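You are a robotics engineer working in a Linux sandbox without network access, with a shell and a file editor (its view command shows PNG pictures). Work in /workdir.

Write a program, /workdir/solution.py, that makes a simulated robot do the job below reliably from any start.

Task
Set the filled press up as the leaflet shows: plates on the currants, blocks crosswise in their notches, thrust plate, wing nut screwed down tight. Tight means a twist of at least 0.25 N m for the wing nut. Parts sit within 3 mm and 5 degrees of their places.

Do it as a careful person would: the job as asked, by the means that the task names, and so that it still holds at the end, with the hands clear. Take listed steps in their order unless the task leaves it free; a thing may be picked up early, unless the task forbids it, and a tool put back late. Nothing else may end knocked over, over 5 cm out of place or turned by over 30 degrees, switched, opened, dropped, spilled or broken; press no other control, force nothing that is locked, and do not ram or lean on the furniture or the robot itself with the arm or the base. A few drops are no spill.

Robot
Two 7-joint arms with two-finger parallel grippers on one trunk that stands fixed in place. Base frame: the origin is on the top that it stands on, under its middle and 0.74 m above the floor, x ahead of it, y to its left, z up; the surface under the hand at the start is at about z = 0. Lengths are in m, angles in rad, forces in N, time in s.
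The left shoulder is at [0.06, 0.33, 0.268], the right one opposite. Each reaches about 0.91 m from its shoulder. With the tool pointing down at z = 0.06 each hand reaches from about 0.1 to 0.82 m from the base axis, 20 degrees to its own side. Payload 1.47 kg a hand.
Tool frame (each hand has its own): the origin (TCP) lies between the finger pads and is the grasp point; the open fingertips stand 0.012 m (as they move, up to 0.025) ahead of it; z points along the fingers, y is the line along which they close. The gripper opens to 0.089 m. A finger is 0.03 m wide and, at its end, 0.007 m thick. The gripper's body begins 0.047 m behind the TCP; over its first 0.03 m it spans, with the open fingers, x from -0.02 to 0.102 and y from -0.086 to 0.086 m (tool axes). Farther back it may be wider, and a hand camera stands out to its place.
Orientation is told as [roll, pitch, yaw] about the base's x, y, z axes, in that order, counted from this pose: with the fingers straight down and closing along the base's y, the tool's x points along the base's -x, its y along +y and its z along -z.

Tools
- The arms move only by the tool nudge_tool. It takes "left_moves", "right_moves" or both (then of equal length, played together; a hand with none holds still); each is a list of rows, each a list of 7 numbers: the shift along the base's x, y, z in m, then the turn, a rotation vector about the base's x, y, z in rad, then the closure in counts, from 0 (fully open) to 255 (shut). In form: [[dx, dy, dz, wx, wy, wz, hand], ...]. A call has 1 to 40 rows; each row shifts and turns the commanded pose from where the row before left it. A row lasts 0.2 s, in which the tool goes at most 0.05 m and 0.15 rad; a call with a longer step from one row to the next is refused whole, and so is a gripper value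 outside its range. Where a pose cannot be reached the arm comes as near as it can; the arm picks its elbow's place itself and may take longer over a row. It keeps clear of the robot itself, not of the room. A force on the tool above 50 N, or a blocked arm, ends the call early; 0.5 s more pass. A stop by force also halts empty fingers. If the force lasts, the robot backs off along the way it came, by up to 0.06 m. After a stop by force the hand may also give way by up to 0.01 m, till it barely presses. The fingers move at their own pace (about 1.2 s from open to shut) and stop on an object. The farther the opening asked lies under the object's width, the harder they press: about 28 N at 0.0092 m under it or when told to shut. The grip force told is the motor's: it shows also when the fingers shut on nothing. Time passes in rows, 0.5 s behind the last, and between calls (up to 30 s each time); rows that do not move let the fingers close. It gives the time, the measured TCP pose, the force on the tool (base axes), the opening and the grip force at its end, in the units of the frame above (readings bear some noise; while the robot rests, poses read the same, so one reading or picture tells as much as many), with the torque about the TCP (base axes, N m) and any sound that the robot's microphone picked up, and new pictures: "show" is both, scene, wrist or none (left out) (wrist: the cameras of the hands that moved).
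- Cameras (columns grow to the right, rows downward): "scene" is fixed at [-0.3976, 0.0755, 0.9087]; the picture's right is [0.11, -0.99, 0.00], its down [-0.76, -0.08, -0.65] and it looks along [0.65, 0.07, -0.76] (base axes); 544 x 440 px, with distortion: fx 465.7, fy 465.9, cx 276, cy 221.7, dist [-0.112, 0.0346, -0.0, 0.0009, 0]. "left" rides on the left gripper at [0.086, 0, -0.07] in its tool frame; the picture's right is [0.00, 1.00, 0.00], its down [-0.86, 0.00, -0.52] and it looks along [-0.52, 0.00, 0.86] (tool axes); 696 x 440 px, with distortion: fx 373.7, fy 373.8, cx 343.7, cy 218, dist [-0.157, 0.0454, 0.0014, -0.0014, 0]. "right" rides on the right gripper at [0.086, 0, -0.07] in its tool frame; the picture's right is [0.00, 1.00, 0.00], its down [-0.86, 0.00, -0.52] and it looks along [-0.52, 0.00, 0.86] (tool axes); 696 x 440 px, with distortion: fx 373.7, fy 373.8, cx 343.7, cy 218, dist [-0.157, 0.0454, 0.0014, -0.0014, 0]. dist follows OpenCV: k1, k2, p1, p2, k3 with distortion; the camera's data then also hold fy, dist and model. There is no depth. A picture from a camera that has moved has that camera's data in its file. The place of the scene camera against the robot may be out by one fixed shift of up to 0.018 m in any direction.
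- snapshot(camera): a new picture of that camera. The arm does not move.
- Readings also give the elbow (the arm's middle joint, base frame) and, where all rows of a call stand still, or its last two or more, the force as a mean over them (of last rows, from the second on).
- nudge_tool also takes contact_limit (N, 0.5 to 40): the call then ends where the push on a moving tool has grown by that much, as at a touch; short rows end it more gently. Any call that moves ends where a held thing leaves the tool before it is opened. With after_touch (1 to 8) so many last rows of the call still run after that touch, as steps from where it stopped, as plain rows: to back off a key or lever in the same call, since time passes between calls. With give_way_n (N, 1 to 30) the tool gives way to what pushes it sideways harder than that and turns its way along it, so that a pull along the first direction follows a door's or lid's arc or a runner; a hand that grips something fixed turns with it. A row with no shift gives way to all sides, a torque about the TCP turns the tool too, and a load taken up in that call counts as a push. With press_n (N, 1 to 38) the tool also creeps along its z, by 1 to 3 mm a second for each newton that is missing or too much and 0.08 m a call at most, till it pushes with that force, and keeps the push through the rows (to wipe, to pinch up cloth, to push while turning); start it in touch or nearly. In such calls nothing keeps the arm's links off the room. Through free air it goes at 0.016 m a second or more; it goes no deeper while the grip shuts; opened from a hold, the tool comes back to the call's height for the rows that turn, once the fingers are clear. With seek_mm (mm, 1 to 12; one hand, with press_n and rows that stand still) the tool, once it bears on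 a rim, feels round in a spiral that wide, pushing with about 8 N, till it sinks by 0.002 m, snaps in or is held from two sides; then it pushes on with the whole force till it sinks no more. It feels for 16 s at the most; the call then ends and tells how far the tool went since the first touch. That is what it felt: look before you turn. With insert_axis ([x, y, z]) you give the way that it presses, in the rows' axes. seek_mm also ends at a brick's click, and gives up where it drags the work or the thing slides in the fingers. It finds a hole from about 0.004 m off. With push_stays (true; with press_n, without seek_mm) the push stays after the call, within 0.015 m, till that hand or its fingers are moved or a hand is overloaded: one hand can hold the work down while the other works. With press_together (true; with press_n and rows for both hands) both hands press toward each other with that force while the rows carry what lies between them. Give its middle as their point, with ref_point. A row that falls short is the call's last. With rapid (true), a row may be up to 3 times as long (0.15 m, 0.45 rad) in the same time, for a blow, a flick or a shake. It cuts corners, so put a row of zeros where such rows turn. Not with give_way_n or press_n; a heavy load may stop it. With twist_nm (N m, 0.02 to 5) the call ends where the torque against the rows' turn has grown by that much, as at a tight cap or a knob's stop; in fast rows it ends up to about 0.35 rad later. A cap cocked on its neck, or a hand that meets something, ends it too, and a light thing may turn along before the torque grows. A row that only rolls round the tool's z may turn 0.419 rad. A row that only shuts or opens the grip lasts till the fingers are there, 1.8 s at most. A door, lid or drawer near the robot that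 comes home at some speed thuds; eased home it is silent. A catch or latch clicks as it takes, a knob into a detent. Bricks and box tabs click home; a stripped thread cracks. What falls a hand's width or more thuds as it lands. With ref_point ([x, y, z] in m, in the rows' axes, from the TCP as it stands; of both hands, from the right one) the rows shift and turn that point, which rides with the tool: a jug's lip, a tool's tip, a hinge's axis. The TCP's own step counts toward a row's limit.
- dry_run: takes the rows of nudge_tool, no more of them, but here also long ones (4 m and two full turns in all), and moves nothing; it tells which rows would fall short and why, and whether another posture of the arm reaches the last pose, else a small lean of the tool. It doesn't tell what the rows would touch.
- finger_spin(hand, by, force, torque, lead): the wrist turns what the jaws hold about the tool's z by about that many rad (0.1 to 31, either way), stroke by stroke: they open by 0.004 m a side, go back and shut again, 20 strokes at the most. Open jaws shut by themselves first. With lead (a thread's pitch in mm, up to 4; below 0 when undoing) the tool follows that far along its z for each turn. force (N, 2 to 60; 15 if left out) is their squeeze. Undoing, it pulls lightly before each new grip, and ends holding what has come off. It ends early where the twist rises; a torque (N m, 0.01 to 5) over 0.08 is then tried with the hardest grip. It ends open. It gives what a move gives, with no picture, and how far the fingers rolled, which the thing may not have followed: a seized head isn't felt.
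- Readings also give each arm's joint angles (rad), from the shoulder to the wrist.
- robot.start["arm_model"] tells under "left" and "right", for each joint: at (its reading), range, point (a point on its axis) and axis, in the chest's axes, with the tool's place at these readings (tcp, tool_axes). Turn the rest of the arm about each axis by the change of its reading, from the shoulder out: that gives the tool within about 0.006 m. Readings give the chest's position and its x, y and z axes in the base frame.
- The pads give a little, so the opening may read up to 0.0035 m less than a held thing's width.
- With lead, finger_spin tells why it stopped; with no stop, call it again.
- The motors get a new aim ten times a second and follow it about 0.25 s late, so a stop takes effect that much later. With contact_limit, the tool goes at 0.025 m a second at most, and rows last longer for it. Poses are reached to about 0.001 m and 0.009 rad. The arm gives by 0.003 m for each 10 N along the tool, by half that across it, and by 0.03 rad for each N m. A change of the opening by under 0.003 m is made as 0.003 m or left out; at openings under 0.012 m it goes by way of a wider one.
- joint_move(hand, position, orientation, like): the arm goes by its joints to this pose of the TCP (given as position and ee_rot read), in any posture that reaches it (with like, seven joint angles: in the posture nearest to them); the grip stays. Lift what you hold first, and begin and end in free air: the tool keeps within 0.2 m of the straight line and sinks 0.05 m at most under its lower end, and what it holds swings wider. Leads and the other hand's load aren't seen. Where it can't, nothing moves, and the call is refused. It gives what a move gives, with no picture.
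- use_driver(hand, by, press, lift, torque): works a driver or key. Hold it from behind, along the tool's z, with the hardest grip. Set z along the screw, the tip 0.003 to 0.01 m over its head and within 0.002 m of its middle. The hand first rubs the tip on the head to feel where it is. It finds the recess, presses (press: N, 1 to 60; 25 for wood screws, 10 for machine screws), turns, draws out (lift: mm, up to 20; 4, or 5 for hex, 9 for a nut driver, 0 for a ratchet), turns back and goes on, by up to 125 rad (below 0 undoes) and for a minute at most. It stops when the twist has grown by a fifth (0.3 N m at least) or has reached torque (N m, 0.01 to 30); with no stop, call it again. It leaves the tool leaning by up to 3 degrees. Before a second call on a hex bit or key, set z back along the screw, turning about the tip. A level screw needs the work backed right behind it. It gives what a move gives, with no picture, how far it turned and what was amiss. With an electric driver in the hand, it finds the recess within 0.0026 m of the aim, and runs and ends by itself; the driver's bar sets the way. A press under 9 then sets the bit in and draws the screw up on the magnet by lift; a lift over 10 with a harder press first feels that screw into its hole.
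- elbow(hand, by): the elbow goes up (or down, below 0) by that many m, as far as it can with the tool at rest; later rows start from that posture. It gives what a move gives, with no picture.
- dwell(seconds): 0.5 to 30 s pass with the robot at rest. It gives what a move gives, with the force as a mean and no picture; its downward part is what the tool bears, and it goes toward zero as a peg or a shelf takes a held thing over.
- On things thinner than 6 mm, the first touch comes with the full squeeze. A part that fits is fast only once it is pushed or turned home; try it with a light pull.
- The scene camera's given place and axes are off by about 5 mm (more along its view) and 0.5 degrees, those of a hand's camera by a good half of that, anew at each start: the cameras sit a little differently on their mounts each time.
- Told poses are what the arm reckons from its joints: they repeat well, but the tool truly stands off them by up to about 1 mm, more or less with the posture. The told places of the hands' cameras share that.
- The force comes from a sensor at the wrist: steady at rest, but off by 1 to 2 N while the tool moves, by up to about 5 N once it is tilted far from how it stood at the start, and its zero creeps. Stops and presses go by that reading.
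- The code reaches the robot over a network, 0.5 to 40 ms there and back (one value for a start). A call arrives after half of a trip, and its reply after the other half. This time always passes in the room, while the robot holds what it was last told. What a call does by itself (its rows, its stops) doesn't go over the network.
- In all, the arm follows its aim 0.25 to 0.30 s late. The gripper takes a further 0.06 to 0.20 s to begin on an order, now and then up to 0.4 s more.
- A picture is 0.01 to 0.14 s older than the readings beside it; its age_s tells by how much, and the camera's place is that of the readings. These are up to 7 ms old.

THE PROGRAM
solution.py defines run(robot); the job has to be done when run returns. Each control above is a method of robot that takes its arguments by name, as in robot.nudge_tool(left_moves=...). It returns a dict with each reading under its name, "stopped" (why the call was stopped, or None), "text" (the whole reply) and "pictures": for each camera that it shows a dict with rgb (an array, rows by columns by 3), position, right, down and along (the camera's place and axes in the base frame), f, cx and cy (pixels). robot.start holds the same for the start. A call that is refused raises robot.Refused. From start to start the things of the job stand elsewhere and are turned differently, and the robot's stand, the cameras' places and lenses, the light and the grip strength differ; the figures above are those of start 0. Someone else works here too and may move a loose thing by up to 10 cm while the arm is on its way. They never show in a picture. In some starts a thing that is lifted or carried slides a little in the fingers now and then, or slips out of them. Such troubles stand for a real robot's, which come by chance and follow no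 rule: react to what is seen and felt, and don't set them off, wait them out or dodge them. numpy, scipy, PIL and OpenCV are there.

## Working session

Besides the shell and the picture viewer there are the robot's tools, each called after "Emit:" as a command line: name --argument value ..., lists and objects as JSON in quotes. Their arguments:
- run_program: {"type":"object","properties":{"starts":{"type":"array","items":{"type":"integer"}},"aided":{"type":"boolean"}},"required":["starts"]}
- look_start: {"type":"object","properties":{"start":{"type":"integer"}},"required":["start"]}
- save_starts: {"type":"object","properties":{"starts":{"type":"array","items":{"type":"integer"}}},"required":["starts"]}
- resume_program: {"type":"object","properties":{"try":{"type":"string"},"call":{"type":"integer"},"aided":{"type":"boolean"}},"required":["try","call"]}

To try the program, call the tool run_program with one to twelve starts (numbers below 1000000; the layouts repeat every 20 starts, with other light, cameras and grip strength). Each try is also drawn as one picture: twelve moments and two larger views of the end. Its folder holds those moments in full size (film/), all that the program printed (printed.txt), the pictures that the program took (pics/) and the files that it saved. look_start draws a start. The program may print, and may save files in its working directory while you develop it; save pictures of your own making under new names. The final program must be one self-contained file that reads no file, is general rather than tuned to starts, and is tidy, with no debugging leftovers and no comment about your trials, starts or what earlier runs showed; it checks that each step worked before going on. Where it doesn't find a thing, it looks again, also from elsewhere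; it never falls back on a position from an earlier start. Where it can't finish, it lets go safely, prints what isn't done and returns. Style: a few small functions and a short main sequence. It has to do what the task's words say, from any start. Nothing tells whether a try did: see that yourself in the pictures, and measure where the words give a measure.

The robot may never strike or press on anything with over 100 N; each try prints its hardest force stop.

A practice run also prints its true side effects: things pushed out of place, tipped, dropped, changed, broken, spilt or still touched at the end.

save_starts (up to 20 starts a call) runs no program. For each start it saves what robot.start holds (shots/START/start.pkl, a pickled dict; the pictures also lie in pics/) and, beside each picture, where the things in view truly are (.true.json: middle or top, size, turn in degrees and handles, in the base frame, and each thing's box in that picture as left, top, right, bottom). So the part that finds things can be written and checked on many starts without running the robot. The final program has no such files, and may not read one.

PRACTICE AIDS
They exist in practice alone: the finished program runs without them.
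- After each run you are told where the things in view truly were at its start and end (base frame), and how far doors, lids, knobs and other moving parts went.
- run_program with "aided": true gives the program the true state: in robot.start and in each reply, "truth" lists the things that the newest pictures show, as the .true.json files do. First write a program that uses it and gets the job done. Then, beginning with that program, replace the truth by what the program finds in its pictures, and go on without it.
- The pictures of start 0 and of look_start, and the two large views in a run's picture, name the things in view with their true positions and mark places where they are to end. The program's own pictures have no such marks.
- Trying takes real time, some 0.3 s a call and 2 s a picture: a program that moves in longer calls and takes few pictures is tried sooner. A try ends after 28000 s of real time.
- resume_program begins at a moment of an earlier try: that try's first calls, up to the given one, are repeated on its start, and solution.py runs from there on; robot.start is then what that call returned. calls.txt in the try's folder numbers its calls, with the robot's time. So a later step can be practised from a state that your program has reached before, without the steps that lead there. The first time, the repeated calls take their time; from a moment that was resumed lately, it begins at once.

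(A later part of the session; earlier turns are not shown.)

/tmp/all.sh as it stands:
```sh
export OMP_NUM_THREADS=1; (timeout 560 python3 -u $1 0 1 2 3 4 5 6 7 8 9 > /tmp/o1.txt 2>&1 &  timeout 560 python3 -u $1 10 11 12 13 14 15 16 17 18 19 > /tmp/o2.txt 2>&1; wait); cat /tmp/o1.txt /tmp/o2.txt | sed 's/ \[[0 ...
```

```bash
cd /workdir && cat src/f_bench.py; cat dev/debug.py dev/build.py; cat /tmp/t.py | head -60
```

```text
# ---------------------------------------------------------------- the bench

class Bench:
    """The robot and all that it has seen: the fixed things, the loose parts and the stack on the press."""

    def __init__(self, robot):
        self.robot, self.state = robot, robot.start
        self.arms = [Arm(self, 'left'), Arm(self, 'right')]
        self.main, self.press = self.arms[0], None
        self.room, self.loose, self.stack = list(MAST), [], []
        self.open_slots = {}        # by kind: where the present step's parts are still to go
        self.on_table = []          # points where the table is known to be
        self.tried = []             # tool poses of shoves, and of grips that have failed

    def call(self, control, **arguments):
        """Works a control, and tells whether it was stopped. Raises Trouble if a held part has been lost."""
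        self.state = getattr(self.robot, control)(**arguments)
        for arm in self.arms:
            if arm.held and arm.reading('grip_width') < arm.held_width - 0.005:
                lost, arm.held = arm.held, None
                x, y = (arm.tool() @ lost.place)[:2, 3]
                over_press = norm(self.press[:2, 3] - [x, y]) < 0.11
                self.loose.append(Part(lost.kind, pose(x, y, RIM if over_press else 0), sure=False))
                print('SLIP', lost.kind.name, N, mm(arm.tool() @ lost.place))  # DEBUG
                raise Trouble(f'the {lost.kind.name} slipped out of the fingers')
        return bool(self.state['stopped'])

    def failures(self, tool):
        return sum(abs(tool - earlier).max() < 0.05 for earlier in self.tried)

    def on_press(self, part):
        x, y, z = carry(inv(self.press), part.points().mean(0))
        return np.hypot(x, y) < 0.11 and z > 0.1

    def spindle(self):
        return placed(self.press, [SPINDLE])

    def standing(self):
        """Everything but the table and the loose parts."""
        press = [] if self.press is None else placed(self.press, PRESS)
        return self.room + press + solids_of(self.stack)

    def obstacles(self, but=None):
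        rim = [] if self.press is None else placed(self.press, [cylinder(0.086, 0, RIM)])
        return [TABLE] + rim + self.standing() + solids_of(part for part in self.loose if part is not but)

    def notice(self, views, wanted=None, fallen=None):
        """Brings the list of loose parts up to date with pictures, which have to show the wanted part.

        The fallen part is looked for all round its place, in any attitude.
        """
        solids = self.standing()
        middle, span = (fallen.place[:3, 3], 0.3) if fallen else views[0].patch()
        found = [seen for kind in KINDS for seen in spot(views, kind, middle, span, solids)]
        for part in list(self.loose):
            sought = part in (wanted, fallen)
            if sought or (part.sure and any(view.shows_plainly(part, solids) for view in views)):
                self.loose.remove(part)
                place, share = find_again(views, part, solids, part is wanted)
                if share > 0.5:
                    part.place, part.sure = place, True
                    found.append((1.1, share, part))
                elif not sought:
                    found.append((0.8, 0.5, part))
        found = [seen for seen in found if has_its_colour(views, seen[2], solids)]
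        if fallen:
            solids += solids_of(part for _, share, part in found if share > 0.7)
            hunted = hunt(views, fallen.kind, middle, solids, self.open_slots.get(fallen.kind, []))
            found += [seen for seen in hunted if has_its_colour(views, seen[2], solids)]
        self.take_in(found)

    def take_in(self, found):
        """Lists those of the found parts that are within reach and in no other's place, the likeliest first."""
        for match, share, part in sorted(found, key=lambda seen: -0.5 * seen[0] - seen[1]):
            near = min(norm(part.place[:3, 3] - arm.linkage.shoulder) for arm in self.arms) < 0.95
            if near and match + share > 1.25 and not any(map(part.overlaps, self.loose + self.stack)):
                self.loose.append(part)
                self.on_table.append(part.place[:2, 3])


def find_furniture(bench):
    """Finds the press, the leaflet and the wall behind it; turns the hands to look round until it has.

    Gives the leaflet's pose and each hand's pictures.
    """
    picture = bench.robot.snapshot(camera='scene')['pictures']['scene']
    scene = View(picture, camera_of(picture), balls=np.vstack([arm.balls() for arm in bench.arms]))
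    taken = {arm: [arm.look()] for arm in bench.arms}
    spins = [-1.3 * np.sign(arm.reading('joint angles')[6]) * np.eye(7)[6] for arm in bench.arms]
    for turns in (2, 1, 1):
        for arm, spin in list(zip(bench.arms, spins)) * turns:
            arm.swing(arm.reading('joint angles') + spin)
            taken[arm].append(arm.look())
        views = sum(taken.values(), [scene])
        press_match, press = search(views, PRESS_PATTERN, (0.4, 0), 0.55, 0.005, [0], MAST)[0]
        in_front = MAST + placed(press, PRESS)
        leaflet_match, leaflet = search(views, LEAFLET_PATTERN, (0.5, 0), 0.75, 0.008, all_round(90), in_front)[0]
        print('furniture', press_match, leaflet_match)  # DEBUG
        if press_match > 0.4 and leaflet_match > 0.95:
            break
    if press_match < 0.4 or leaflet_match < 0.8:
        raise Trouble('the press and its leaflet are not to be seen')
    bench.press, bench.room = press, placed(leaflet, LEAFLET.solids) + MAST
    yaws = numbers(leaflet)[3] + np.radians(np.arange(-25, 26))
    wall_match, wall = search(views[1:], WALL_PATTERN, leaflet[:2, 3], 0.8, 0.006, yaws, bench.standing())[0]
    print('wall', wall_match, mm(inv(wall) @ press))  # DEBUG
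    bench.room += placed(wall, [WALL] if wall_match > 0.4 else [])
    bench.main = min(bench.arms, key=lambda arm: norm(arm.linkage.shoulder - press[:3, 3]) - 0.1 * (arm.hand == 'left'))
    bench.on_table = [press[:2, 3], leaflet[:2, 3]] + [arm.linkage.shoulder[:2] for arm in bench.arms]
    return leaflet, taken


def fit_staves(views, press, spread, solids=()):
    """The share of the staves' edges that fit, the press's pose, and the error of the camera's mount."""
    solids = list(solids) + placed(press, [SPINDLE])
    shown = [(view, STAVES[view.shows(carry(press, STAVES[:, 0]), solids), :2]) for view in views]
    shown = [(view, pairs) for view, pairs in shown if len(pairs) > 0.12 * len(STAVES)]

    def projected(values):
        place, mount = press @ pose(*values[:4]), pose(*values[4:])
        return [view.project(carry(place, pairs), view.camera @ mount) for view, pairs in shown]

    if not shown:
        return 0.0, press, pose()
    values, share = align(projected, [view.channel('wood edge') for view, _ in shown], spread, (10, 7, 5, 3, 2, 2))
    return share, press @ pose(*values[:4]), pose(*values[4:])


def remount(arm, views, mount):
    """Corrects a hand's camera, and its pictures, for the error of its mount."""
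    arm.lens = arm.lens @ mount
    for view in views:
        view.camera = view.camera @ mount


def measure_press(bench, earlier):
    """Looks at the press from all sides, for its exact pose and for how the main hand's camera truly sits."""
    arm, views = bench.main, []
    bearing = np.arctan2(*(bench.press[:2, 3] - arm.linkage.shoulder[:2])[::-1])
    for turn, height in zip(np.linspace(-2.6, 2.6, 6), (0.4, 0.29) * 3):
        ways = [(None, [pose(*bench.press[:2, 3], height, bearing + turn) @ HALF_TURN @ DOWN])]
        arm.travel(arm.options(ways, bench.obstacles()))
        views.append(arm.look())
    centre = search(views, PRESS_PATTERN, bench.press[:2, 3], 0.13, 0.002, [0])[0][1]
    share, press, mount = max((fit_staves(views, centre @ pose(yaw=yaw), [0.005, 0.005, 1e-6, 0.05] + [0.005] * 6)
                               for yaw in all_round(5, 20)), key=lambda found: found[0])
    print('press', '%.2f' % share, mm(press), 'mount', mm(mount))  # DEBUG
    if share < 0.6:
        raise Trouble('the staves of the basket cannot be made out')
    remount(arm, earlier + views, mount)
    bench.press = max((press @ pose(yaw=yaw) for yaw in all_round(20)),
                      key=lambda place: resemblance(views, SPOUT_PATTERN, place, placed(press, PRESS[:3])))
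    print('  turned', mm(bench.press))  # DEBUG
    return views


def survey(bench):
    """Finds the fixed things and the loose parts."""
    leaflet, taken = find_furniture(bench)
    other = bench.main.other()
    other.park()
    views = taken[other] + taken[bench.main] + measure_press(bench, taken[bench.main])
    share, _, mount = fit_staves(taken[other], bench.press, [1e-6] * 4 + [0.003] * 6)
    print('other', '%.2f' % share, mm(mount))  # DEBUG
    remount(other, taken[other], mount if share > 0.75 else pose())
    leaflet = refine(views, LEAFLET, leaflet, (0.01, 0.01, 1e-6, 0.04), bench.standing()[1:], (14, 9, 6, 4))[0]
    bench.room[:1] = placed(leaflet, LEAFLET.solids)
    for view in views:
        bench.notice([view])
    print('survey', sorted(part.kind.name[-5:] for part in bench.loose))  # DEBUG
    dump(bench, 'survey')  # DEBUG
    return True


def look_at(bench, arm, point, bearings):
    """A close picture of a point from one of these sides; none if the arm can't get there."""
    stands = (0.18, 0.04), (0.28, 0.02), (0.18, 0.16), (0.3, 0.1), (0.25, 0.25)
    ways = [(3 * (height + back), [pose(*point, bearing) @ pose(back, 0, height) @ HALF_TURN @ DOWN])
            for bearing in bearings for height, back in stands]
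    options = sorted(arm.options(ways, bench.obstacles()), key=lambda option: option.cost + option.label)
    if not any(arm.route(option.posture) for option in options[:6]):
        return []
    arm.travel(options)
    return [arm.look()]


def examine(bench, doubtful):
    """Looks from four sides at where a part may be, and lists what lies there, whichever way up."""
    for arm in (bench.main, bench.main.other()):
        arm.other().park()
        arm.fingers(0.089)
        views = [view for side in all_round(4)
                 for view in look_at(bench, arm, doubtful.place[:3, 3], side + all_round(3, 4))]
        if len(views) > 1:
            dump(bench, 'examine', views)  # DEBUG
            bench.notice(views, fallen=doubtful)
            print('  examined', [mm(p.place) for p in bench.loose if p.kind is doubtful.kind])  # DEBUG
            return
    bench.loose = [part for part in bench.loose if part is not doubtful]


def look_around(bench, kind):
    """Searches the press and the table round it until a part of this kind is listed."""
    rings = [pose(yaw=yaw) @ pose(radius) for radius, count in ((0.28, 6), (0.55, 10)) for yaw in all_round(count)]
    for place in bench.press @ np.array([pose(z=RIM)] + rings):
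        if distance(place[:3, 3] + [0, 0, 0.4], bench.room) > 0.05:
            examine(bench, Part(kind, place))
        if any(part.kind is kind for part in bench.loose):
            return
    raise Impasse(f'a {kind.name} is nowhere to be seen')
import pickle,builtins,time as _time,os as _os
np.set_printoptions(precision=4,suppress=True,linewidth=200)
LOUD=('Trying','Not done','The press','SLIP',"BRING","SHOVE")
OFFLINE=_os.path.exists('/workdir/dev/load.py') and 'mont' in globals()
def print(*a,**k):
    if OFFLINE: return builtins.print(*a,**k)
    with open('log.txt','a') as f: builtins.print(*a,file=f)
    if str(a[0]).startswith(LOUD): builtins.print(N[0],str(' '.join(map(str,a)))[:110])
_call=Bench.call; N=[0]; LIMIT=[10**9 if OFFLINE else 800]
def _c(self,control,**a):
    N[0]+=1
    if N[0]>LIMIT[0]: raise Impasse('too many calls')
    try: return _call(self,control,**a)
    except self.robot.Refused as e: print('   REFUSED',control,str(e)[:200]); raise
    finally:
        st=self.state.get('stopped')
        if st and 'changed by as much' not in str(st): print('   call',N[0],control,'stopped:',str(st)[:150])
        t=[l for l in self.state.get('text','').split('\n') if ('heard' in l or 'sound' in l)]
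        if t and not OFFLINE: print('   call',N[0],t)
Bench.call=_c
def mm(T): n=numbers(T); return '[%.1f %.1f %.1f | %.2f %.2f %.2f]'%(*(n[:3]*1000),*np.degrees(n[3:]))
def _p(p): return p and (KINDS.index(p.kind),p.place,p.sure)
def _u(t): return t and Part(KINDS[t[0]],t[1],t[2])
def dump(bench,name=None,views=()):
    if OFFLINE: return
    views=[views] if isinstance(views,View) else views
    d=dict(press=bench.press,room=bench.room,on_table=bench.on_table,loose=list(map(_p,bench.loose)),stack=list(map(_p,bench.stack)),main=bench.arms.index(bench.main),
      arms=[(a.closure,_p(a.held),a.held_width,(a.parked,a.rest),a.lens,vars(a.linkage)) for a in bench.arms],state=bench.state,n=N[0],
      views=[(v.picture,v.camera,v.blind,v.free) for v in views])
    pickle.dump(d,open(f'{N[0]:04d}_{name}.pkl','wb'))
def undump(d,robot=None):
    b=Bench.__new__(Bench); b.robot=robot; b.state=robot.start if robot else d['state']; b.press,b.room,b.on_table=d['press'],d['room'],d['on_table']
    b.loose=list(map(_u,d['loose'])); b.stack=list(map(_u,d['stack'])); b.arms=[]; b.tried=[]; b.open_slots={}
    for h,(c,held,w,pk,l,v) in zip(('left','right'),d['arms']):
        a=Arm.__new__(Arm); a.trail=[]; a.bench,a.hand,a.closure,a.held,a.held_width,(a.parked,a.rest),a.lens=b,h,c,_u(held),w,pk,l; a.linkage=Linkage.__new__(Linkage); vars(a.linkage).update(v); b.arms.append(a)
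    b.main=b.arms[d['main']]; N[0]=d['n']; b.views=[]
    for pic_,cam,blind,free in d.get('views') or []:
        v=View(pic_,cam,blind); v.free=free; b.views.append(v)
    return b
"""build.py [--final] [extra.py]: joins src/ into solution.py"""
import glob,sys,re
final='--final' in sys.argv
text=''.join(open(f).read() for f in sorted(glob.glob('/workdir/src/*.py')))
if final: text=''.join(l for l in text.splitlines(True) if not l.rstrip().endswith('# DEBUG'))
else:
    text+='\n\n'+open('/workdir/dev/debug.py').read()
    for f in sys.argv[1:]: text+='\n\n'+open(f).read()
compile(text,'solution.py','exec'); open('/workdir/solution.py','w').write(text); print(len(text.splitlines()),'lines')
exec(open('/workdir/dev/fake.py').read()); blind()
import builtins
for i in map(int,sys.argv[1:]):
    t=time.time(); r,b=world(i); builtins.print('== layout',i,b.main.hand,len(b.loose),mm(b.press))
    try:
        b.main.other().park(); list(build(b)); withdraw(b)
    except (Trouble,Impasse,SystemExit) as e: builtins.print('FAIL',e)
    builtins.print('   calls',r.n,'time %.0f'%(time.time()-t),'routes',np.percentile(ROUTES,[50,90,100],axis=0).T.round(1).tolist(),ROUTES.clear() or '',flush=True)
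```

```bash
cd /workdir && bash /tmp/all.sh /tmp/t.py | tail -60
```

```text
== layout 0 left 10 [350.0 220.0 0.0 | -135.00 0.00 0.00]
   calls 225 time 19 routes [[0.2, 0.5, 1.0], [3.0, 3.0, 4.0]] 
== layout 1 left 10 [410.0 220.0 0.0 | -135.00 0.00 0.00]
   calls 204 time 13 routes [[0.2, 0.5, 1.5], [3.0, 3.0, 4.0]] 
== layout 2 left 10 [415.0 220.0 0.0 | -135.00 0.00 0.00]
   calls 180 time 8 routes [[0.2, 0.5, 0.8], [3.0, 3.0, 4.0]] 
== layout 3 left 10 [415.0 215.0 0.0 | -135.00 0.00 0.00]
   calls 183 time 9 routes [[0.2, 0.8, 1.0], [3.0, 4.0, 5.0]] 
== layout 4 left 10 [450.0 -40.0 0.0 | 180.00 0.00 0.00]
   calls 248 time 19 routes [[0.1, 0.6, 1.0], [3.0, 3.0, 5.0]] 
== layout 5 left 10 [415.0 220.0 0.0 | -135.00 0.00 0.00]
   calls 213 time 15 routes [[0.2, 0.4, 0.8], [3.0, 3.0, 4.0]] 
== layout 6 left 10 [415.0 220.0 0.0 | -135.00 0.00 0.00]
   calls 182 time 9 routes [[0.2, 0.6, 1.0], [3.0, 3.0, 4.0]] 
== layout 7 left 10 [450.0 -40.0 0.0 | 180.00 0.00 0.00]
   calls 234 time 20 routes [[0.2, 0.7, 2.0], [3.0, 4.0, 5.0]] 
== layout 8 left 10 [415.0 215.0 0.0 | -135.00 0.00 0.00]
   calls 208 time 13 routes [[0.2, 0.6, 1.0], [3.0, 3.0, 5.0]] 
== layout 9 left 10 [415.0 225.0 0.0 | -135.00 0.00 0.00]
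   calls 206 time 13 routes [[0.2, 0.6, 0.9], [3.0, 3.0, 4.0]] 
== layout 10 left 10 [415.0 220.0 0.0 | -135.00 0.00 0.00]
   calls 196 time 12 routes [[0.2, 0.5, 1.7], [3.0, 3.0, 5.0]] 
== layout 11 left 10 [345.0 150.0 0.0 | -135.00 0.00 0.00]
   calls 194 time 9 routes [[0.1, 0.5, 1.0], [3.0, 4.0, 5.0]] 
== layout 12 left 10 [380.0 185.0 0.0 | -135.00 0.00 0.00]
   calls 218 time 15 routes [[0.2, 0.5, 0.8], [3.0, 3.2, 5.0]] 
== layout 13 left 10 [415.0 220.0 0.0 | -135.00 0.00 0.00]
   calls 181 time 11 routes [[0.2, 0.9, 1.3], [3.0, 3.8, 5.0]] 
== layout 14 left 10 [410.0 225.0 0.0 | -135.00 0.00 0.00]
   calls 182 time 7 routes [[0.1, 0.3, 0.7], [3.0, 3.0, 3.0]] 
== layout 15 left 10 [415.0 220.0 0.0 | -135.00 0.00 0.00]
   calls 182 time 10 routes [[0.2, 0.7, 1.2], [3.0, 3.8, 5.0]] 
== layout 16 left 10 [350.0 220.0 0.0 | -135.00 0.00 0.00]
   calls 231 time 17 routes [[0.2, 0.5, 0.6], [3.0, 3.0, 4.0]] 
== layout 17 left 10 [450.0 -35.0 0.0 | 180.00 0.00 0.00]
   calls 245 time 20 routes [[0.2, 0.5, 1.1], [3.0, 3.0, 5.0]] 
== layout 18 left 10 [450.0 -45.0 0.0 | 180.00 0.00 0.00]
   calls 225 time 18 routes [[0.2, 0.3, 0.7], [3.0, 3.0, 4.0]] 
== layout 19 left 10 [380.0 255.0 0.0 | -135.00 0.00 0.00]
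   calls 235 time 19 routes [[0.2, 0.5, 1.7], [3.0, 3.0, 4.0]] 
```

Emit:
run_program --starts '[200]'

```text
start 200: the program ran to its end; ended at 979 s after 446 calls; force stops 0; side effects: none; picture: runs/033_start200/film.png
truly, at the start (base frame, m): pressing plate middle [0.45, 0.445, 0.016], turned 33.0 degrees; pressing plate middle [0.526, 0.314, 0.016], turned 146.0 degrees; press block middle [0.31, 0.354, 0.012], turned -78.0 degrees; press block middle [0.47, -0.043, 0.012], turned 178.0 degrees; press block middle [0.134, 0.041, 0.012], turned 41.0 degrees; press block middle [0.141, 0.192, 0.012], turned 133.0 degrees; press block middle [0.214, 0.003, 0.012], turned 173.0 degrees; thrust plate middle [0.493, 0.618, 0.009], turned 99.0 degrees; wing nut middle [0.741, 0.46, 0.018], turned 83.0 degrees; juice dish middle [0.346, 0.078, 0.013], turned -135.0 degrees
truly, at the end (base frame, m): pressing plate middle [0.372, 0.195, 0.14], turned -135.0 degrees; pressing plate middle [0.323, 0.244, 0.14], turned 45.0 degrees; press block middle [0.324, 0.241, 0.172], turned -134.0 degrees; press block middle [0.324, 0.196, 0.158], turned 135.0 degrees; press block middle [0.324, 0.196, 0.186], turned 136.0 degrees; press block middle [0.37, 0.197, 0.172], turned 46.0 degrees; press block middle [0.37, 0.241, 0.186], turned -44.0 degrees; press block middle [0.37, 0.242, 0.158], turned -45.0 degrees; thrust plate middle [0.347, 0.22, 0.207], turned 52.0 degrees; wing nut middle [0.347, 0.219, 0.234], turned 32.0 degrees
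133 BRING left press block  [310.4 353.6 0.0 | -77.69 0.00 0.00] [133]
172 BRING left press block  [141.5 192.6 0.0 | 133.16 0.00 0.00] [172]
201 SLIP press block [201] [210.9 -14.8 34.8 | -179.91 0.29 0.06]
201 Trying again: the press block slipped out of the fingers.
220 SLIP press block [220] [241.5 -8.4 136.1 | 173.60 4.60 5.87]
220 Trying again: the press block slipped out of the fingers.
250 BRING left press block  [52.4 -180.8 0.0 | 90.65 0.00 0.00] [250]
261 Trying again: the press block was not between the fingers.
273 BRING left press block  [105.7 -196.9 -0.0 | 93.77 0.00 0.00] [273]
443 The press is set up and the wing nut is tight.
```

View /workdir/runs/033_start200/film.png

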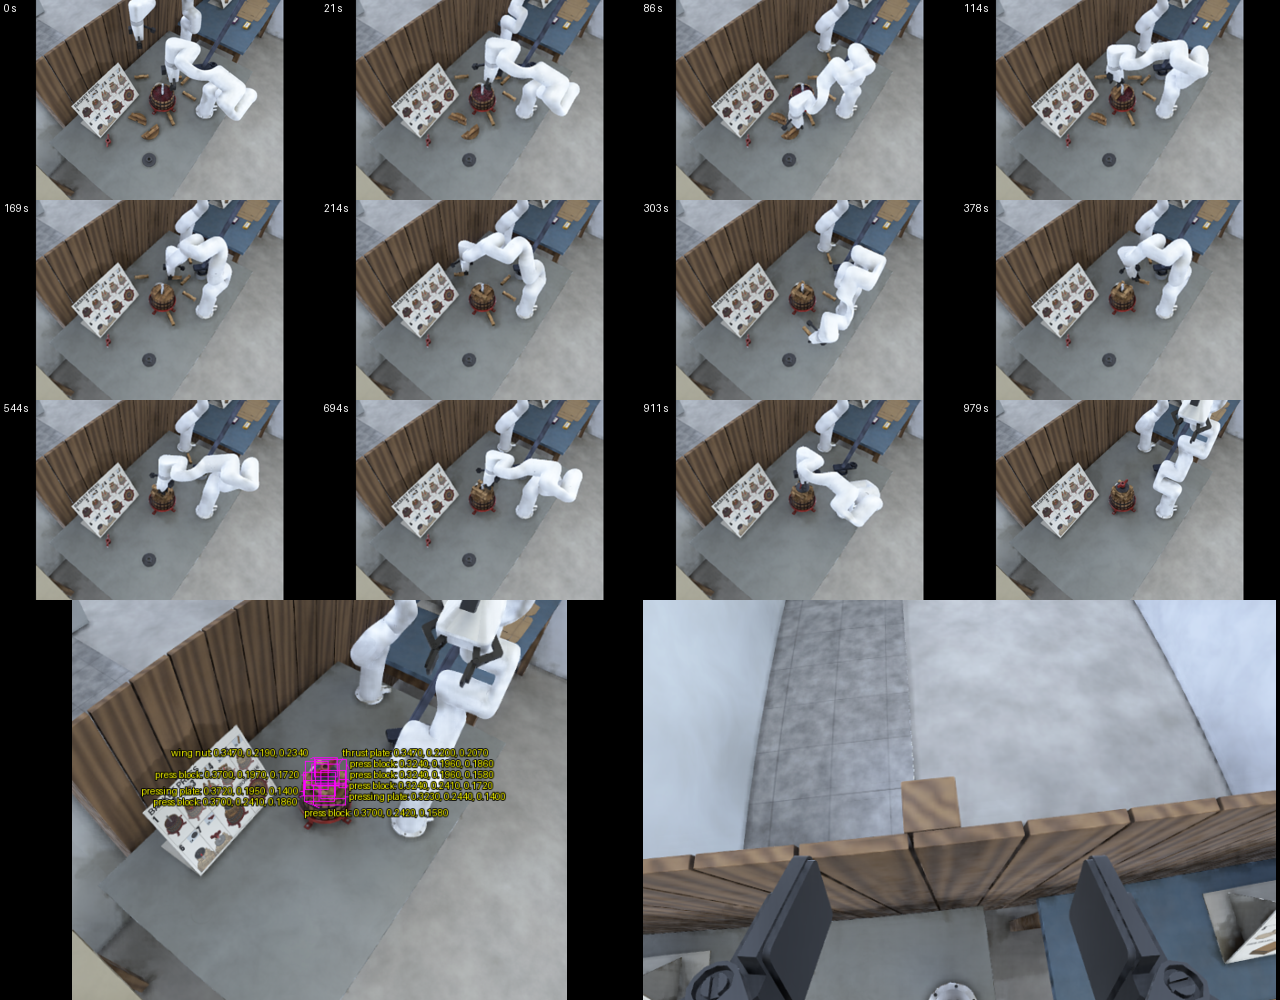

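```bash
cd /workdir && sed -n 1,200p runs/033_start200/log.txt | cut -c1-170 | awk '/SLIP/{f=1} f' | head -70
```

```text
SLIP press block [201] [210.9 -14.8 34.8 | -179.91 0.29 0.06]
Trying again: the press block slipped out of the fingers.
  hunted [('0.82', '[207.7 -5.6 0.1 | -18.49 0.05 0.22]'), ('0.85', '[207.7 -5.6 0.0 | 161.50 -0.03 -0.17]')]
  examined ['[53.1 -179.6 0.0 | 90.50 0.00 0.00]', '[207.7 -5.7 0.0 | -18.50 0.00 0.00]']
TAKE press block [210] 2 1
  seen [207.8 -5.8 0.0 | -18.38 0.00 0.00] was off by [0.1 -0.0 -0.0 | 0.12 0.00 0.00]
  closed False 0.0198 0.02
  held [-37.5 0.2 -37.1 | -0.21 -0.76 -0.01] share 0.76
SLIP press block [220] [241.5 -8.4 136.1 | 173.60 4.60 5.87]
   call 220 nudge_tool stopped: stopped in row 10 (left hand): the held thing left the tool; the commanded pose is now the measured one
Trying again: the press block slipped out of the fingers.
  hunted [('0.79', '[53.0 -180.6 0.7 | 91.13 0.34 0.44]'), ('0.41', '[61.8 -169.3 9.4 | -90.52 1.62 -1.44]')]
  examined ['[52.4 -180.8 0.0 | 90.65 0.00 0.00]', '[212.4 -87.7 0.0 | 13.80 0.00 0.00]']
TAKE press block [229] 2 1
  seen [212.6 -87.7 0.0 | 13.90 0.00 0.00] was off by [0.2 -0.0 -0.0 | 0.10 0.00 0.00]
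  closed False 0.0198 0.02
  held [-37.3 0.2 -38.4 | -0.02 -0.38 -0.00] share 0.76
  held [-37.3 0.1 -38.3 | -0.15 -0.37 -0.01] share 0.81
  held [-37.4 0.1 -38.2 | -0.14 -0.25 -0.01] share 0.87
  drift 0.72 [0.1 -0.2 0.9 | 0.02 0.00 0.00]
  down True [-0.4 -0.1 -0.7 | -0.34 0.04 -0.01] [-0.1 -0.3 -0.1] [ 0.05 -0.03  0.  ] [246]
  drift 0.76 [0.1 -0.1 0.6 | 0.02 0.00 0.00]
  lies [-32.1 0.7 173.9 | -90.33 0.76 -0.37] share 0.87 [370.0 241.1 173.9 | 134.56 0.76 -0.37]
TAKE press block [250] 1 0
BRING left press block  [52.4 -180.8 0.0 | 90.65 0.00 0.00] [250]
  seen [53.0 -180.4 0.0 | 90.56 0.00 0.00] was off by [0.4 -0.7 -0.0 | -0.09 0.00 0.00]
  closed False 0.0 0.02
Trying again: the press block was not between the fingers.
   REFUSED joint_move it found no way there; nothing moved
  hunted []
  examined ['[105.7 -196.9 -0.0 | 93.77 0.00 0.00]']
TAKE press block [273] 1 0
BRING left press block  [105.7 -196.9 -0.0 | 93.77 0.00 0.00] [273]
  seen [106.1 -196.6 0.0 | 93.85 0.00 0.00] was off by [0.2 -0.4 0.0 | 0.08 0.00 0.00]
  closed False 0.0198 0.02
  held [16.2 0.1 -34.3 | 0.02 -25.43 -0.01] share 0.75
  held [16.2 -0.0 -34.2 | 0.02 -25.77 -0.02] share 0.69
  drift 0.00 [0.0 0.0 0.0 | -0.00 0.00 0.00]
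  lies [337.1 194.7 0.5 | -105.03 0.11 -0.35] share 0.91 [245.3 -156.9 0.5 | 119.86 0.11 -0.35]
TAKE press block [292] 1 1
  seen [245.4 -157.0 0.2 | 119.84 0.11 -0.35] was off by [-0.1 -0.0 -0.3 | -0.02 0.00 -0.00]
  closed False 0.0198 0.02
  held [-38.3 0.2 -37.7 | -0.20 -0.33 -0.00] share 0.85
  held [-38.3 0.1 -37.7 | -0.26 -0.27 0.00] share 0.84
  held [-38.4 0.2 -37.5 | -0.24 -0.05 0.01] share 0.84
  drift 0.73 [0.5 -0.0 0.3 | 0.00 0.00 0.00]
  down True [-0.6 0.2 3.0 | 0.20 0.24 -0.16] [-0.5 -0.3 -0.6] [ 0.06 -0.07  0.01] [309]
  drift 0.78 [0.2 -0.1 0.7 | 0.03 0.00 0.00]
  lies [32.5 1.0 174.7 | -89.77 1.21 -0.01] share 0.89 [324.4 195.3 174.7 | 135.12 1.21 -0.01]
TAKE thrust plate [313] 1 1
  seen [493.2 618.2 0.0 | 2.01 0.00 0.00] was off by [-0.7 -1.1 0.0 | 1.86 0.00 0.00]
  closed False 0.0355 0.036
  held [-0.6 0.1 -31.5 | 0.01 -0.14 -0.02] share 0.90
  held [-0.6 0.0 -31.5 | 0.02 -0.10 -0.01] share 0.92
  held [-0.6 0.0 -31.5 | 0.00 -0.09 0.01] share 0.89
  drift 0.89 [-0.1 -0.1 0.6 | -0.00 0.00 0.00]
  down True [0.3 -0.9 0.1 | 0.13 -0.49 -0.11] [-0.5 -0.4 -2.5] [ 0.03 -0.04  0.  ] [332]
  drift 0.87 [-0.2 -0.1 0.9 | -0.01 0.00 0.00]
  lies [-0.4 -0.9 198.2 | -60.43 2.04 0.53] share 0.83 [346.4 219.8 198.2 | 164.46 2.04 0.53]
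TAKE wing nut [336] 1 1
  seen [741.2 460.1 0.0 | 83.53 0.00 0.00] was off by [1.4 -0.4 0.0 | -0.26 0.00 0.00]
  closed False 0.032 0.032
  held [0.1 0.1 -31.4 | 0.01 -0.58 -0.00] share 0.62
  held [-0.1 0.1 -31.2 | -0.04 -0.47 -0.00] share 0.72
  held [-0.2 0.1 -31.2 | -0.05 -0.33 -0.00] share 0.78
  drift 0.86 [-0.1 -0.3 0.6 | -0.00 0.00 0.00]
  down True [-0.4 0.2 -1.6 | -0.14 0.19 -0.12] [ 0.3 -0.5 -3. ] [ 0.04 -0.03  0.  ] [354]
  turned in False [0.8 -0.1 227.1 | -164.84 0.47 -0.12] [-0.02 -0.02  0.04] [355]
  caught True [0.7 -0.1 227.1 | -165.12 0.30 -0.12] [ 0.4 -4.4 -2.9] [356]
  drift 0.89 [0.2 0.0 0.9 | 0.03 0.00 0.00]
```

Emit:
run_program --starts '[201,203,204,206,207,208,210,212]'

```text
start 201: the program ran to its end; ended at 953 s after 454 calls; force stops 0; side effects: none; picture: runs/034_start201/film.png
truly, at the start (base frame, m): pressing plate middle [0.476, 0.49, 0.016], turned 127.0 degrees; pressing plate middle [0.551, 0.327, 0.016], turned -164.0 degrees; press block middle [0.47, -0.12, 0.012], turned -5.0 degrees; press block middle [0.214, 0.116, 0.012], turned -60.0 degrees; press block middle [0.33, 0.051, 0.012], turned 120.0 degrees; press block middle [0.28, 0.273, 0.012], turned 99.0 degrees; press block middle [0.322, -0.1, 0.012], turned -152.0 degrees; press block middle [0.139, -0.115, 0.012], turned 114.0 degrees; thrust plate middle [0.622, 0.567, 0.009], turned -5.0 degrees; wing nut middle [0.762, 0.486, 0.018], turned -72.0 degrees; juice dish middle [0.417, 0.078, 0.013], turned -135.0 degrees
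truly, at the end (base frame, m): pressing plate middle [0.393, 0.244, 0.14], turned 45.0 degrees; pressing plate middle [0.442, 0.195, 0.14], turned -135.0 degrees; press block middle [0.44, 0.197, 0.172], turned 45.0 degrees; press block middle [0.395, 0.196, 0.186], turned -45.0 degrees; press block middle [0.395, 0.197, 0.158], turned 135.0 degrees; press block middle [0.439, 0.242, 0.186], turned 136.0 degrees; press block middle [0.44, 0.242, 0.158], turned -45.0 degrees; press block middle [0.395, 0.241, 0.172], turned -134.0 degrees; thrust plate middle [0.418, 0.219, 0.207], turned -42.0 degrees; wing nut middle [0.417, 0.219, 0.234], turned 13.0 degrees
37 Trying again: the pressing plate was not between the fingers.
78 SLIP pressing plate [78] [581.6 278.1 185.3 | -152.79 12.11 1.48]
78 Trying again: the pressing plate slipped out of the fingers.
87 BRING left pressing plate tipped [665.2 274.6 31.7 | -154.49 0.01 -179.62] [87]
272 BRING right press block  [278.2 272.7 -0.0 | 98.68 0.00 0.00] [272]
451 The press is set up and the wing nut is tight.

start 203: the program ran to its end; ended at 1648 s after 745 calls; force stops 0; side effects: none; picture: runs/034_start203/film.png
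truly, at the start (base frame, m): pressing plate middle [0.389, 0.378, 0.016], turned -142.0 degrees; pressing plate middle [0.561, 0.338, 0.016], turned -135.0 degrees; press block middle [0.27, 0.272, 0.012], turned -118.0 degrees; press block middle [0.567, 0.231, 0.012], turned 37.0 degrees; press block middle [0.489, -0.086, 0.012], turned 74.0 degrees; press block middle [0.321, 0.01, 0.012], turned -128.0 degrees; press block middle [0.172, 0.121, 0.012], turned 20.0 degrees; press block middle [0.355, -0.139, 0.012], turned -129.0 degrees; thrust plate middle [0.666, 0.488, 0.009], turned -94.0 degrees; wing nut middle [0.479, 0.479, 0.018], turned 74.0 degrees; juice dish middle [0.417, 0.078, 0.013], turned -135.0 degrees
truly, at the end (base frame, m): pressing plate middle [0.392, 0.243, 0.14], turned 45.0 degrees; pressing plate middle [0.441, 0.194, 0.14], turned -135.0 degrees; press block middle [0.395, 0.242, 0.172], turned -134.0 degrees; press block middle [0.44, 0.197, 0.172], turned 46.0 degrees; press block middle [0.394, 0.197, 0.186], turned -45.0 degrees; press block middle [0.44, 0.241, 0.158], turned -45.0 degrees; press block middle [0.439, 0.243, 0.186], turned -45.0 degrees; press block middle [0.395, 0.196, 0.158], turned -45.0 degrees; thrust plate middle [0.418, 0.22, 0.207], turned -111.0 degrees; wing nut middle [0.417, 0.219, 0.234], turned 14.0 degrees
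57 Trying again: the pressing plate was not between the fingers.
145 SLIP press block [145] [561.7 1.2 146.3 | 84.15 2.78 -2.82]
145 Trying again: the press block slipped out of the fingers.
165 SLIP press block [165] [562.9 203.7 119.9 | 40.17 -1.10 4.01]
165 Trying again: the press block slipped out of the fingers.
187 SLIP press block [187] [195.8 109.9 86.5 | 27.87 2.49 11.39]
187 Trying again: the press block slipped out of the fingers.
205 SLIP press block [205] [269.8 272.1 35.0 | 61.99 -0.23 -0.40]
205 Trying again: the press block slipped out of the fingers.
236 BRING left press block tipped [579.2 273.9 10.3 | -172.14 -0.07 90.08] [236]
314 BRING right press block tipped [187.7 156.3 10.6 | 38.44 0.03 89.58] [314]
331 SLIP press block [331] [199.1 157.5 83.6 | 60.53 -3.12 100.90]
331 Trying again: the press block slipped out of the fingers.
345 BRING left press block tipped [224.5 141.0 10.4 | -80.32 -0.03 89.91] [345]
383 SLIP press block [383] [330.1 -98.7 60.2 | 120.03 -0.40 0.10]
383 Trying again: the press block slipped out of the fingers.
397 BRING left press block tipped [290.5 -124.2 10.3 | 98.84 -0.06 90.11] [397]
405 SLIP press block [405] [290.8 -124.6 45.6 | 98.78 0.80 90.40]
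405 Trying again: the press block slipped out of the fingers.
415 BRING left press block tipped [290.2 -124.0 10.3 | 98.92 -0.02 89.94] [415]
505 SHOVE right False [679.6 -49.9 10.4 | 67.82 0.38 89.18] [718.8 -82.0 30.8 | -44.68 -28.65 0.00] [-0.0711  0.07
522 BRING left press block tipped [609.0 -13.0 9.8 | 71.78 -0.05 87.90] [522]
742 The press is set up and the wing nut is tight.

start 204: the program ran to its end; ended at 831 s after 411 calls; force stops 0; side effects: none; picture: runs/034_start204/film.png
truly, at the start (base frame, m): pressing plate middle [0.658, -0.007, 0.016], turned -19.0 degrees; pressing plate middle [0.643, -0.126, 0.016], turned 174.0 degrees; press block middle [0.226, 0.146, 0.012], turned -105.0 degrees; press block middle [0.431, 0.18, 0.012], turned 110.0 degrees; press block middle [0.251, -0.003, 0.012], turned -130.0 degrees; press block middle [0.222, -0.281, 0.012], turned -37.0 degrees; press block middle [0.13, 0.031, 0.012], turned -168.0 degrees; press block middle [0.098, -0.197, 0.012], turned 124.0 degrees; thrust plate middle [0.801, 0.079, 0.009], turned -169.0 degrees; wing nut middle [0.841, -0.153, 0.018], turned -3.0 degrees; juice dish middle [0.35, -0.14, 0.013], turned 180.0 degrees
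truly, at the end (base frame, m): pressing plate middle [0.45, -0.075, 0.14], turned -180.0 degrees; pressing plate middle [0.45, -0.006, 0.14], turned 0.0 degrees; press block middle [0.45, -0.008, 0.172], turned -180.0 degrees; press block middle [0.418, -0.04, 0.158], turned 91.0 degrees; press block middle [0.482, -0.04, 0.158], turned -90.0 degrees; press block middle [0.451, -0.072, 0.172], turned 0.0 degrees; press block middle [0.419, -0.039, 0.186], turned -89.0 degrees; press block middle [0.482, -0.039, 0.186], turned 90.0 degrees; thrust plate middle [0.451, -0.039, 0.207], turned 101.0 degrees; wing nut middle [0.45, -0.04, 0.234], turned 162.0 degrees
151 BRING left press block  [130.5 31.5 0.0 | 11.72 0.00 0.00] [151]
189 BRING left press block  [97.4 -196.5 0.0 | 124.33 0.00 0.00] [189]
228 BRING left thrust plate  [806.1 80.9 0.0 | 0.98 0.00 0.00] [228]
269 BRING right wing nut  [842.1 -154.6 -0.0 | -2.88 0.00 0.00] [269]
408 The press is set up and the wing nut is tight.

start 206: the program ran to its end; ended at 1269 s after 577 calls; force stops 0; side effects: none; picture: runs/034_start206/film.png
truly, at the start (base frame, m): pressing plate middle [0.389, 0.39, 0.016], turned -146.0 degrees; pressing plate middle [0.751, 0.486, 0.016], turned 32.0 degrees; press block middle [0.279, -0.178, 0.012], turned -46.0 degrees; press block middle [0.234, 0.176, 0.012], turned 93.0 degrees; press block middle [0.4, -0.075, 0.012], turned -74.0 degrees; press block middle [0.259, 0.062, 0.012], turned 19.0 degrees; press block middle [0.352, -0.162, 0.012], turned -32.0 degrees; press block middle [0.109, -0.096, 0.012], turned -146.0 degrees; thrust plate middle [0.636, 0.586, 0.009], turned -164.0 degrees; wing nut middle [0.561, 0.306,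 0.018], turned -150.0 degrees; juice dish middle [0.417, 0.078, 0.013], turned -135.0 degrees
truly, at the end (base frame, m): pressing plate middle [0.393, 0.244, 0.14], turned 45.0 degrees; pressing plate middle [0.442, 0.194, 0.14], turned -135.0 degrees; press block middle [0.44, 0.196, 0.172], turned 46.0 degrees; press block middle [0.439, 0.242, 0.186], turned 135.0 degrees; press block middle [0.439, 0.242, 0.158], turned -45.0 degrees; press block middle [0.395, 0.196, 0.158], turned 135.0 degrees; press block middle [0.394, 0.241, 0.172], turned 46.0 degrees; press block middle [0.394, 0.196, 0.186], turned 136.0 degrees; thrust plate middle [0.417, 0.22, 0.207], turned 154.0 degrees; wing nut middle [0.417, 0.219, 0.234], turned -151.0 degrees
161 SLIP press block [161] [109.0 -95.9 35.6 | 33.86 0.00 -0.11]
161 Trying again: the press block slipped out of the fingers.
184 SLIP press block [184] [145.2 -90.0 233.6 | 60.04 -0.21 -7.79]
184 Trying again: the press block slipped out of the fingers.
205 SLIP press block [205] [244.9 150.1 72.8 | -86.57 -3.07 -1.83]
205 Trying again: the press block slipped out of the fingers.
215 BRING left press block tipped [249.0 165.7 10.0 | 83.19 -0.04 89.88] [215]
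229 SLIP press block [229] [213.4 48.5 119.0 | 65.64 27.12 100.95]
229 Trying again: the press block slipped out of the fingers.
238 BRING left press block tipped [201.2 83.4 9.7 | 68.22 -0.01 89.99] [238]
308 BRING left press block tipped [160.2 -111.6 10.0 | -94.56 -0.01 90.09] [308]
407 SLIP wing nut [407] [574.8 294.3 184.7 | -133.27 9.00 4.87]
407 Trying again: the wing nut slipped out of the fingers.
418 BRING left wing nut tipped [684.5 373.8 15.4 | -167.45 -8.17 87.05] [418]
574 The press is set up and the wing nut is tight.

start 207: the program ran to its end; ended at 1433 s after 598 calls; force stops 0; side effects: none; picture: runs/034_start207/film.png
truly, at the start (base frame, m): pressing plate middle [0.569, 0.146, 0.016], turned 21.0 degrees; pressing plate middle [0.666, -0.063, 0.016], turned -45.0 degrees; press block middle [0.295, 0.227, 0.012], turned -102.0 degrees; press block middle [0.234, -0.122, 0.012], turned 79.0 degrees; press block middle [0.25, -0.02, 0.012], turned -179.0 degrees; press block middle [0.196, -0.32, 0.012], turned -113.0 degrees; press block middle [0.321, 0.086, 0.012], turned 169.0 degrees; press block middle [0.081, -0.106, 0.012], turned -70.0 degrees; thrust plate middle [0.868, 0.075, 0.009], turned -142.0 degrees; wing nut middle [0.894, -0.099, 0.018], turned -178.0 degrees; juice dish middle [0.35, -0.14, 0.013], turned 180.0 degrees
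truly, at the end (base frame, m): pressing plate middle [0.451, -0.005, 0.14], turned 0.0 degrees; pressing plate middle [0.45, -0.074, 0.14], turned 180.0 degrees; press block middle [0.449, -0.071, 0.172], turned 179.0 degrees; press block middle [0.418, -0.039, 0.158], turned 89.0 degrees; press block middle [0.482, -0.04, 0.158], turned 89.0 degrees; press block middle [0.482, -0.04, 0.186], turned -92.0 degrees; press block middle [0.451, -0.007, 0.172], turned 179.0 degrees; press block middle [0.417, -0.038, 0.186], turned -92.0 degrees; thrust plate middle [0.45, -0.04, 0.207], turned 136.0 degrees; wing nut middle [0.45, -0.04, 0.234], turned 151.0 degrees
35 SLIP pressing plate [35] [476.1 59.3 173.1 | 6.52 0.22 0.18]
35 Trying again: the pressing plate slipped out of the fingers.
76 SLIP pressing plate [76] [681.3 -83.8 137.6 | -37.02 -9.98 4.38]
76 Trying again: the pressing plate slipped out of the fingers.
81 BRING right pressing plate  [673.0 -72.8 -0.2 | -49.18 -0.04 -0.11] [81]
156 SLIP press block [156] [250.5 -20.6 34.3 | -178.71 0.00 0.00]
156 Trying again: the press block slipped out of the fingers.
250 BRING left press block  [196.7 -319.8 0.0 | 67.48 0.00 0.00] [250]
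289 BRING left thrust plate  [868.5 76.1 0.0 | -1.52 0.00 0.00] [289]
332 BRING right wing nut  [894.2 -96.2 -0.0 | -177.39 0.00 0.00] [332]
346 SLIP wing nut [346] [856.0 -71.1 70.5 | 177.75 -0.89 -2.13]
346 Trying again: the wing nut slipped out of the fingers.
360 SHOVE right True [876.6 -106.5 15.7 | -34.91 15.88 91.78] [861.2 -126.1 49.3 | 122.59 0.00 -28.65] [-0.0539  0
416 BRING left wing nut tipped [833.4 -26.4 16.1 | -35.58 -15.60 91.95] [416]
420 Trying again: the wing nut needs another grip.
426 SHOVE right False [833.9 -26.4 15.9 | -34.54 -7.58 89.89] [846.9 -103.7 30.8 | -57.04 0.00 28.65] [-0.0544  0.
439 BRING left wing nut tipped [830.6 9.4 16.5 | -49.07 -15.32 93.67] [439]
595 The press is set up and the wing nut is tight.

start 208: the program ran to its end; ended at 761 s after 363 calls; force stops 0; side effects: none; picture: runs/034_start208/film.png
truly, at the start (base frame, m): pressing plate middle [0.496, 0.495, 0.016], turned -102.0 degrees; pressing plate middle [0.635, 0.366, 0.016], turned 173.0 degrees; press block middle [0.224, 0.295, 0.012], turned -92.0 degrees; press block middle [0.196, 0.131, 0.012], turned -99.0 degrees; press block middle [0.082, 0.059, 0.012], turned 112.0 degrees; press block middle [0.355, -0.01, 0.012], turned -3.0 degrees; press block middle [0.363, -0.176, 0.012], turned -139.0 degrees; press block middle [0.205, -0.061, 0.012], turned -156.0 degrees; thrust plate middle [0.688, 0.596, 0.009], turned 51.0 degrees; wing nut middle [0.755, 0.494, 0.018], turned 44.0 degrees; juice dish middle [0.417, 0.078, 0.013], turned -135.0 degrees
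truly, at the end (base frame, m): pressing plate middle [0.442, 0.194, 0.14], turned -135.0 degrees; pressing plate middle [0.393, 0.244, 0.14], turned 45.0 degrees; press block middle [0.441, 0.242, 0.186], turned -44.0 degrees; press block middle [0.395, 0.241, 0.172], turned -135.0 degrees; press block middle [0.396, 0.196, 0.186], turned 136.0 degrees; press block middle [0.44, 0.242, 0.158], turned 135.0 degrees; press block middle [0.441, 0.197, 0.172], turned -135.0 degrees; press block middle [0.395, 0.197, 0.158], turned -45.0 degrees; thrust plate middle [0.417, 0.219, 0.207], turned 1.0 degrees; wing nut middle [0.417, 0.219, 0.234], turned 1.0 degrees
163 Trying again: the press block was not between the fingers.
360 The press is set up and the wing nut is tight.

start 210: the program ran to its end; ended at 877 s after 417 calls; force stops 0; side effects: none; picture: runs/034_start210/film.png
truly, at the start (base frame, m): pressing plate middle [0.52, 0.465, 0.016], turned 135.0 degrees; pressing plate middle [0.654, 0.315, 0.016], turned -160.0 degrees; press block middle [0.224, 0.226, 0.012], turned 11.0 degrees; press block middle [0.159, 0.105, 0.012], turned -55.0 degrees; press block middle [0.276, 0.06, 0.012], turned -114.0 degrees; press block middle [0.318, -0.077, 0.012], turned 33.0 degrees; press block middle [0.172, -0.036, 0.012], turned -28.0 degrees; press block middle [0.07, -0.117, 0.012], turned 83.0 degrees; thrust plate middle [0.356, 0.392, 0.009], turned -59.0 degrees; wing nut middle [0.755, 0.578, 0.018], turned 39.0 degrees
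truly, at the end (base frame, m): pressing plate middle [0.441, 0.194, 0.14], turned -135.0 degrees; pressing plate middle [0.393, 0.244, 0.14], turned 45.0 degrees; press block middle [0.439, 0.243, 0.186], turned 136.0 degrees; press block middle [0.394, 0.197, 0.186], turned 136.0 degrees; press block middle [0.394, 0.196, 0.158], turned -45.0 degrees; press block middle [0.439, 0.242, 0.158], turned 135.0 degrees; press block middle [0.44, 0.197, 0.172], turned 46.0 degrees; press block middle [0.394, 0.242, 0.172], turned -134.0 degrees; thrust plate middle [0.417, 0.219, 0.207], turned -98.0 degrees; wing nut middle [0.417, 0.219, 0.234], turned 3.0 degrees
100 Trying again: the press block was not between the fingers.
281 BRING left wing nut  [754.2 579.3 -0.0 | 39.55 0.00 0.00] [281]
414 The press is set up and the wing nut is tight.

start 212: the program ran to its end; ended at 839 s after 401 calls; force stops 0; side effects: none; picture: runs/034_start212/film.png
truly, at the start (base frame, m): pressing plate middle [0.294, 0.38, 0.016], turned 55.0 degrees; pressing plate middle [0.585, 0.295, 0.016], turned 38.0 degrees; press block middle [0.223, 0.11, 0.012], turned -114.0 degrees; press block middle [0.161, -0.161, 0.012], turned -117.0 degrees; press block middle [0.146, -0.002, 0.012], turned 106.0 degrees; press block middle [0.205, 0.207, 0.012], turned 20.0 degrees; press block middle [0.367, -0.158, 0.012], turned -144.0 degrees; press block middle [0.453, -0.025, 0.012], turned -120.0 degrees; thrust plate middle [0.59, 0.499, 0.009], turned -174.0 degrees; wing nut middle [0.736, 0.411, 0.018], turned -92.0 degrees; juice dish middle [0.382, 0.042, 0.013], turned -135.0 degrees
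truly, at the end (base frame, m): pressing plate middle [0.358, 0.208, 0.14], turned 45.0 degrees; pressing plate middle [0.406, 0.159, 0.14], turned -135.0 degrees; press block middle [0.404, 0.161, 0.172], turned -136.0 degrees; press block middle [0.359, 0.162, 0.186], turned 133.0 degrees; press block middle [0.36, 0.207, 0.172], turned -136.0 degrees; press block middle [0.405, 0.206, 0.186], turned -46.0 degrees; press block middle [0.359, 0.162, 0.158], turned -46.0 degrees; press block middle [0.404, 0.206, 0.158], turned -46.0 degrees; thrust plate middle [0.382, 0.184, 0.207], turned 138.0 degrees; wing nut middle [0.382, 0.184, 0.234], turned -8.0 degrees
55 Trying again: the pressing plate was not between the fingers.
169 BRING left press block  [160.5 -160.8 0.0 | -116.87 0.00 0.00] [169]
207 BRING right press block  [204.4 207.1 -0.0 | 19.92 0.00 0.00] [207]
398 The press is set up and the wing nut is tight.
```

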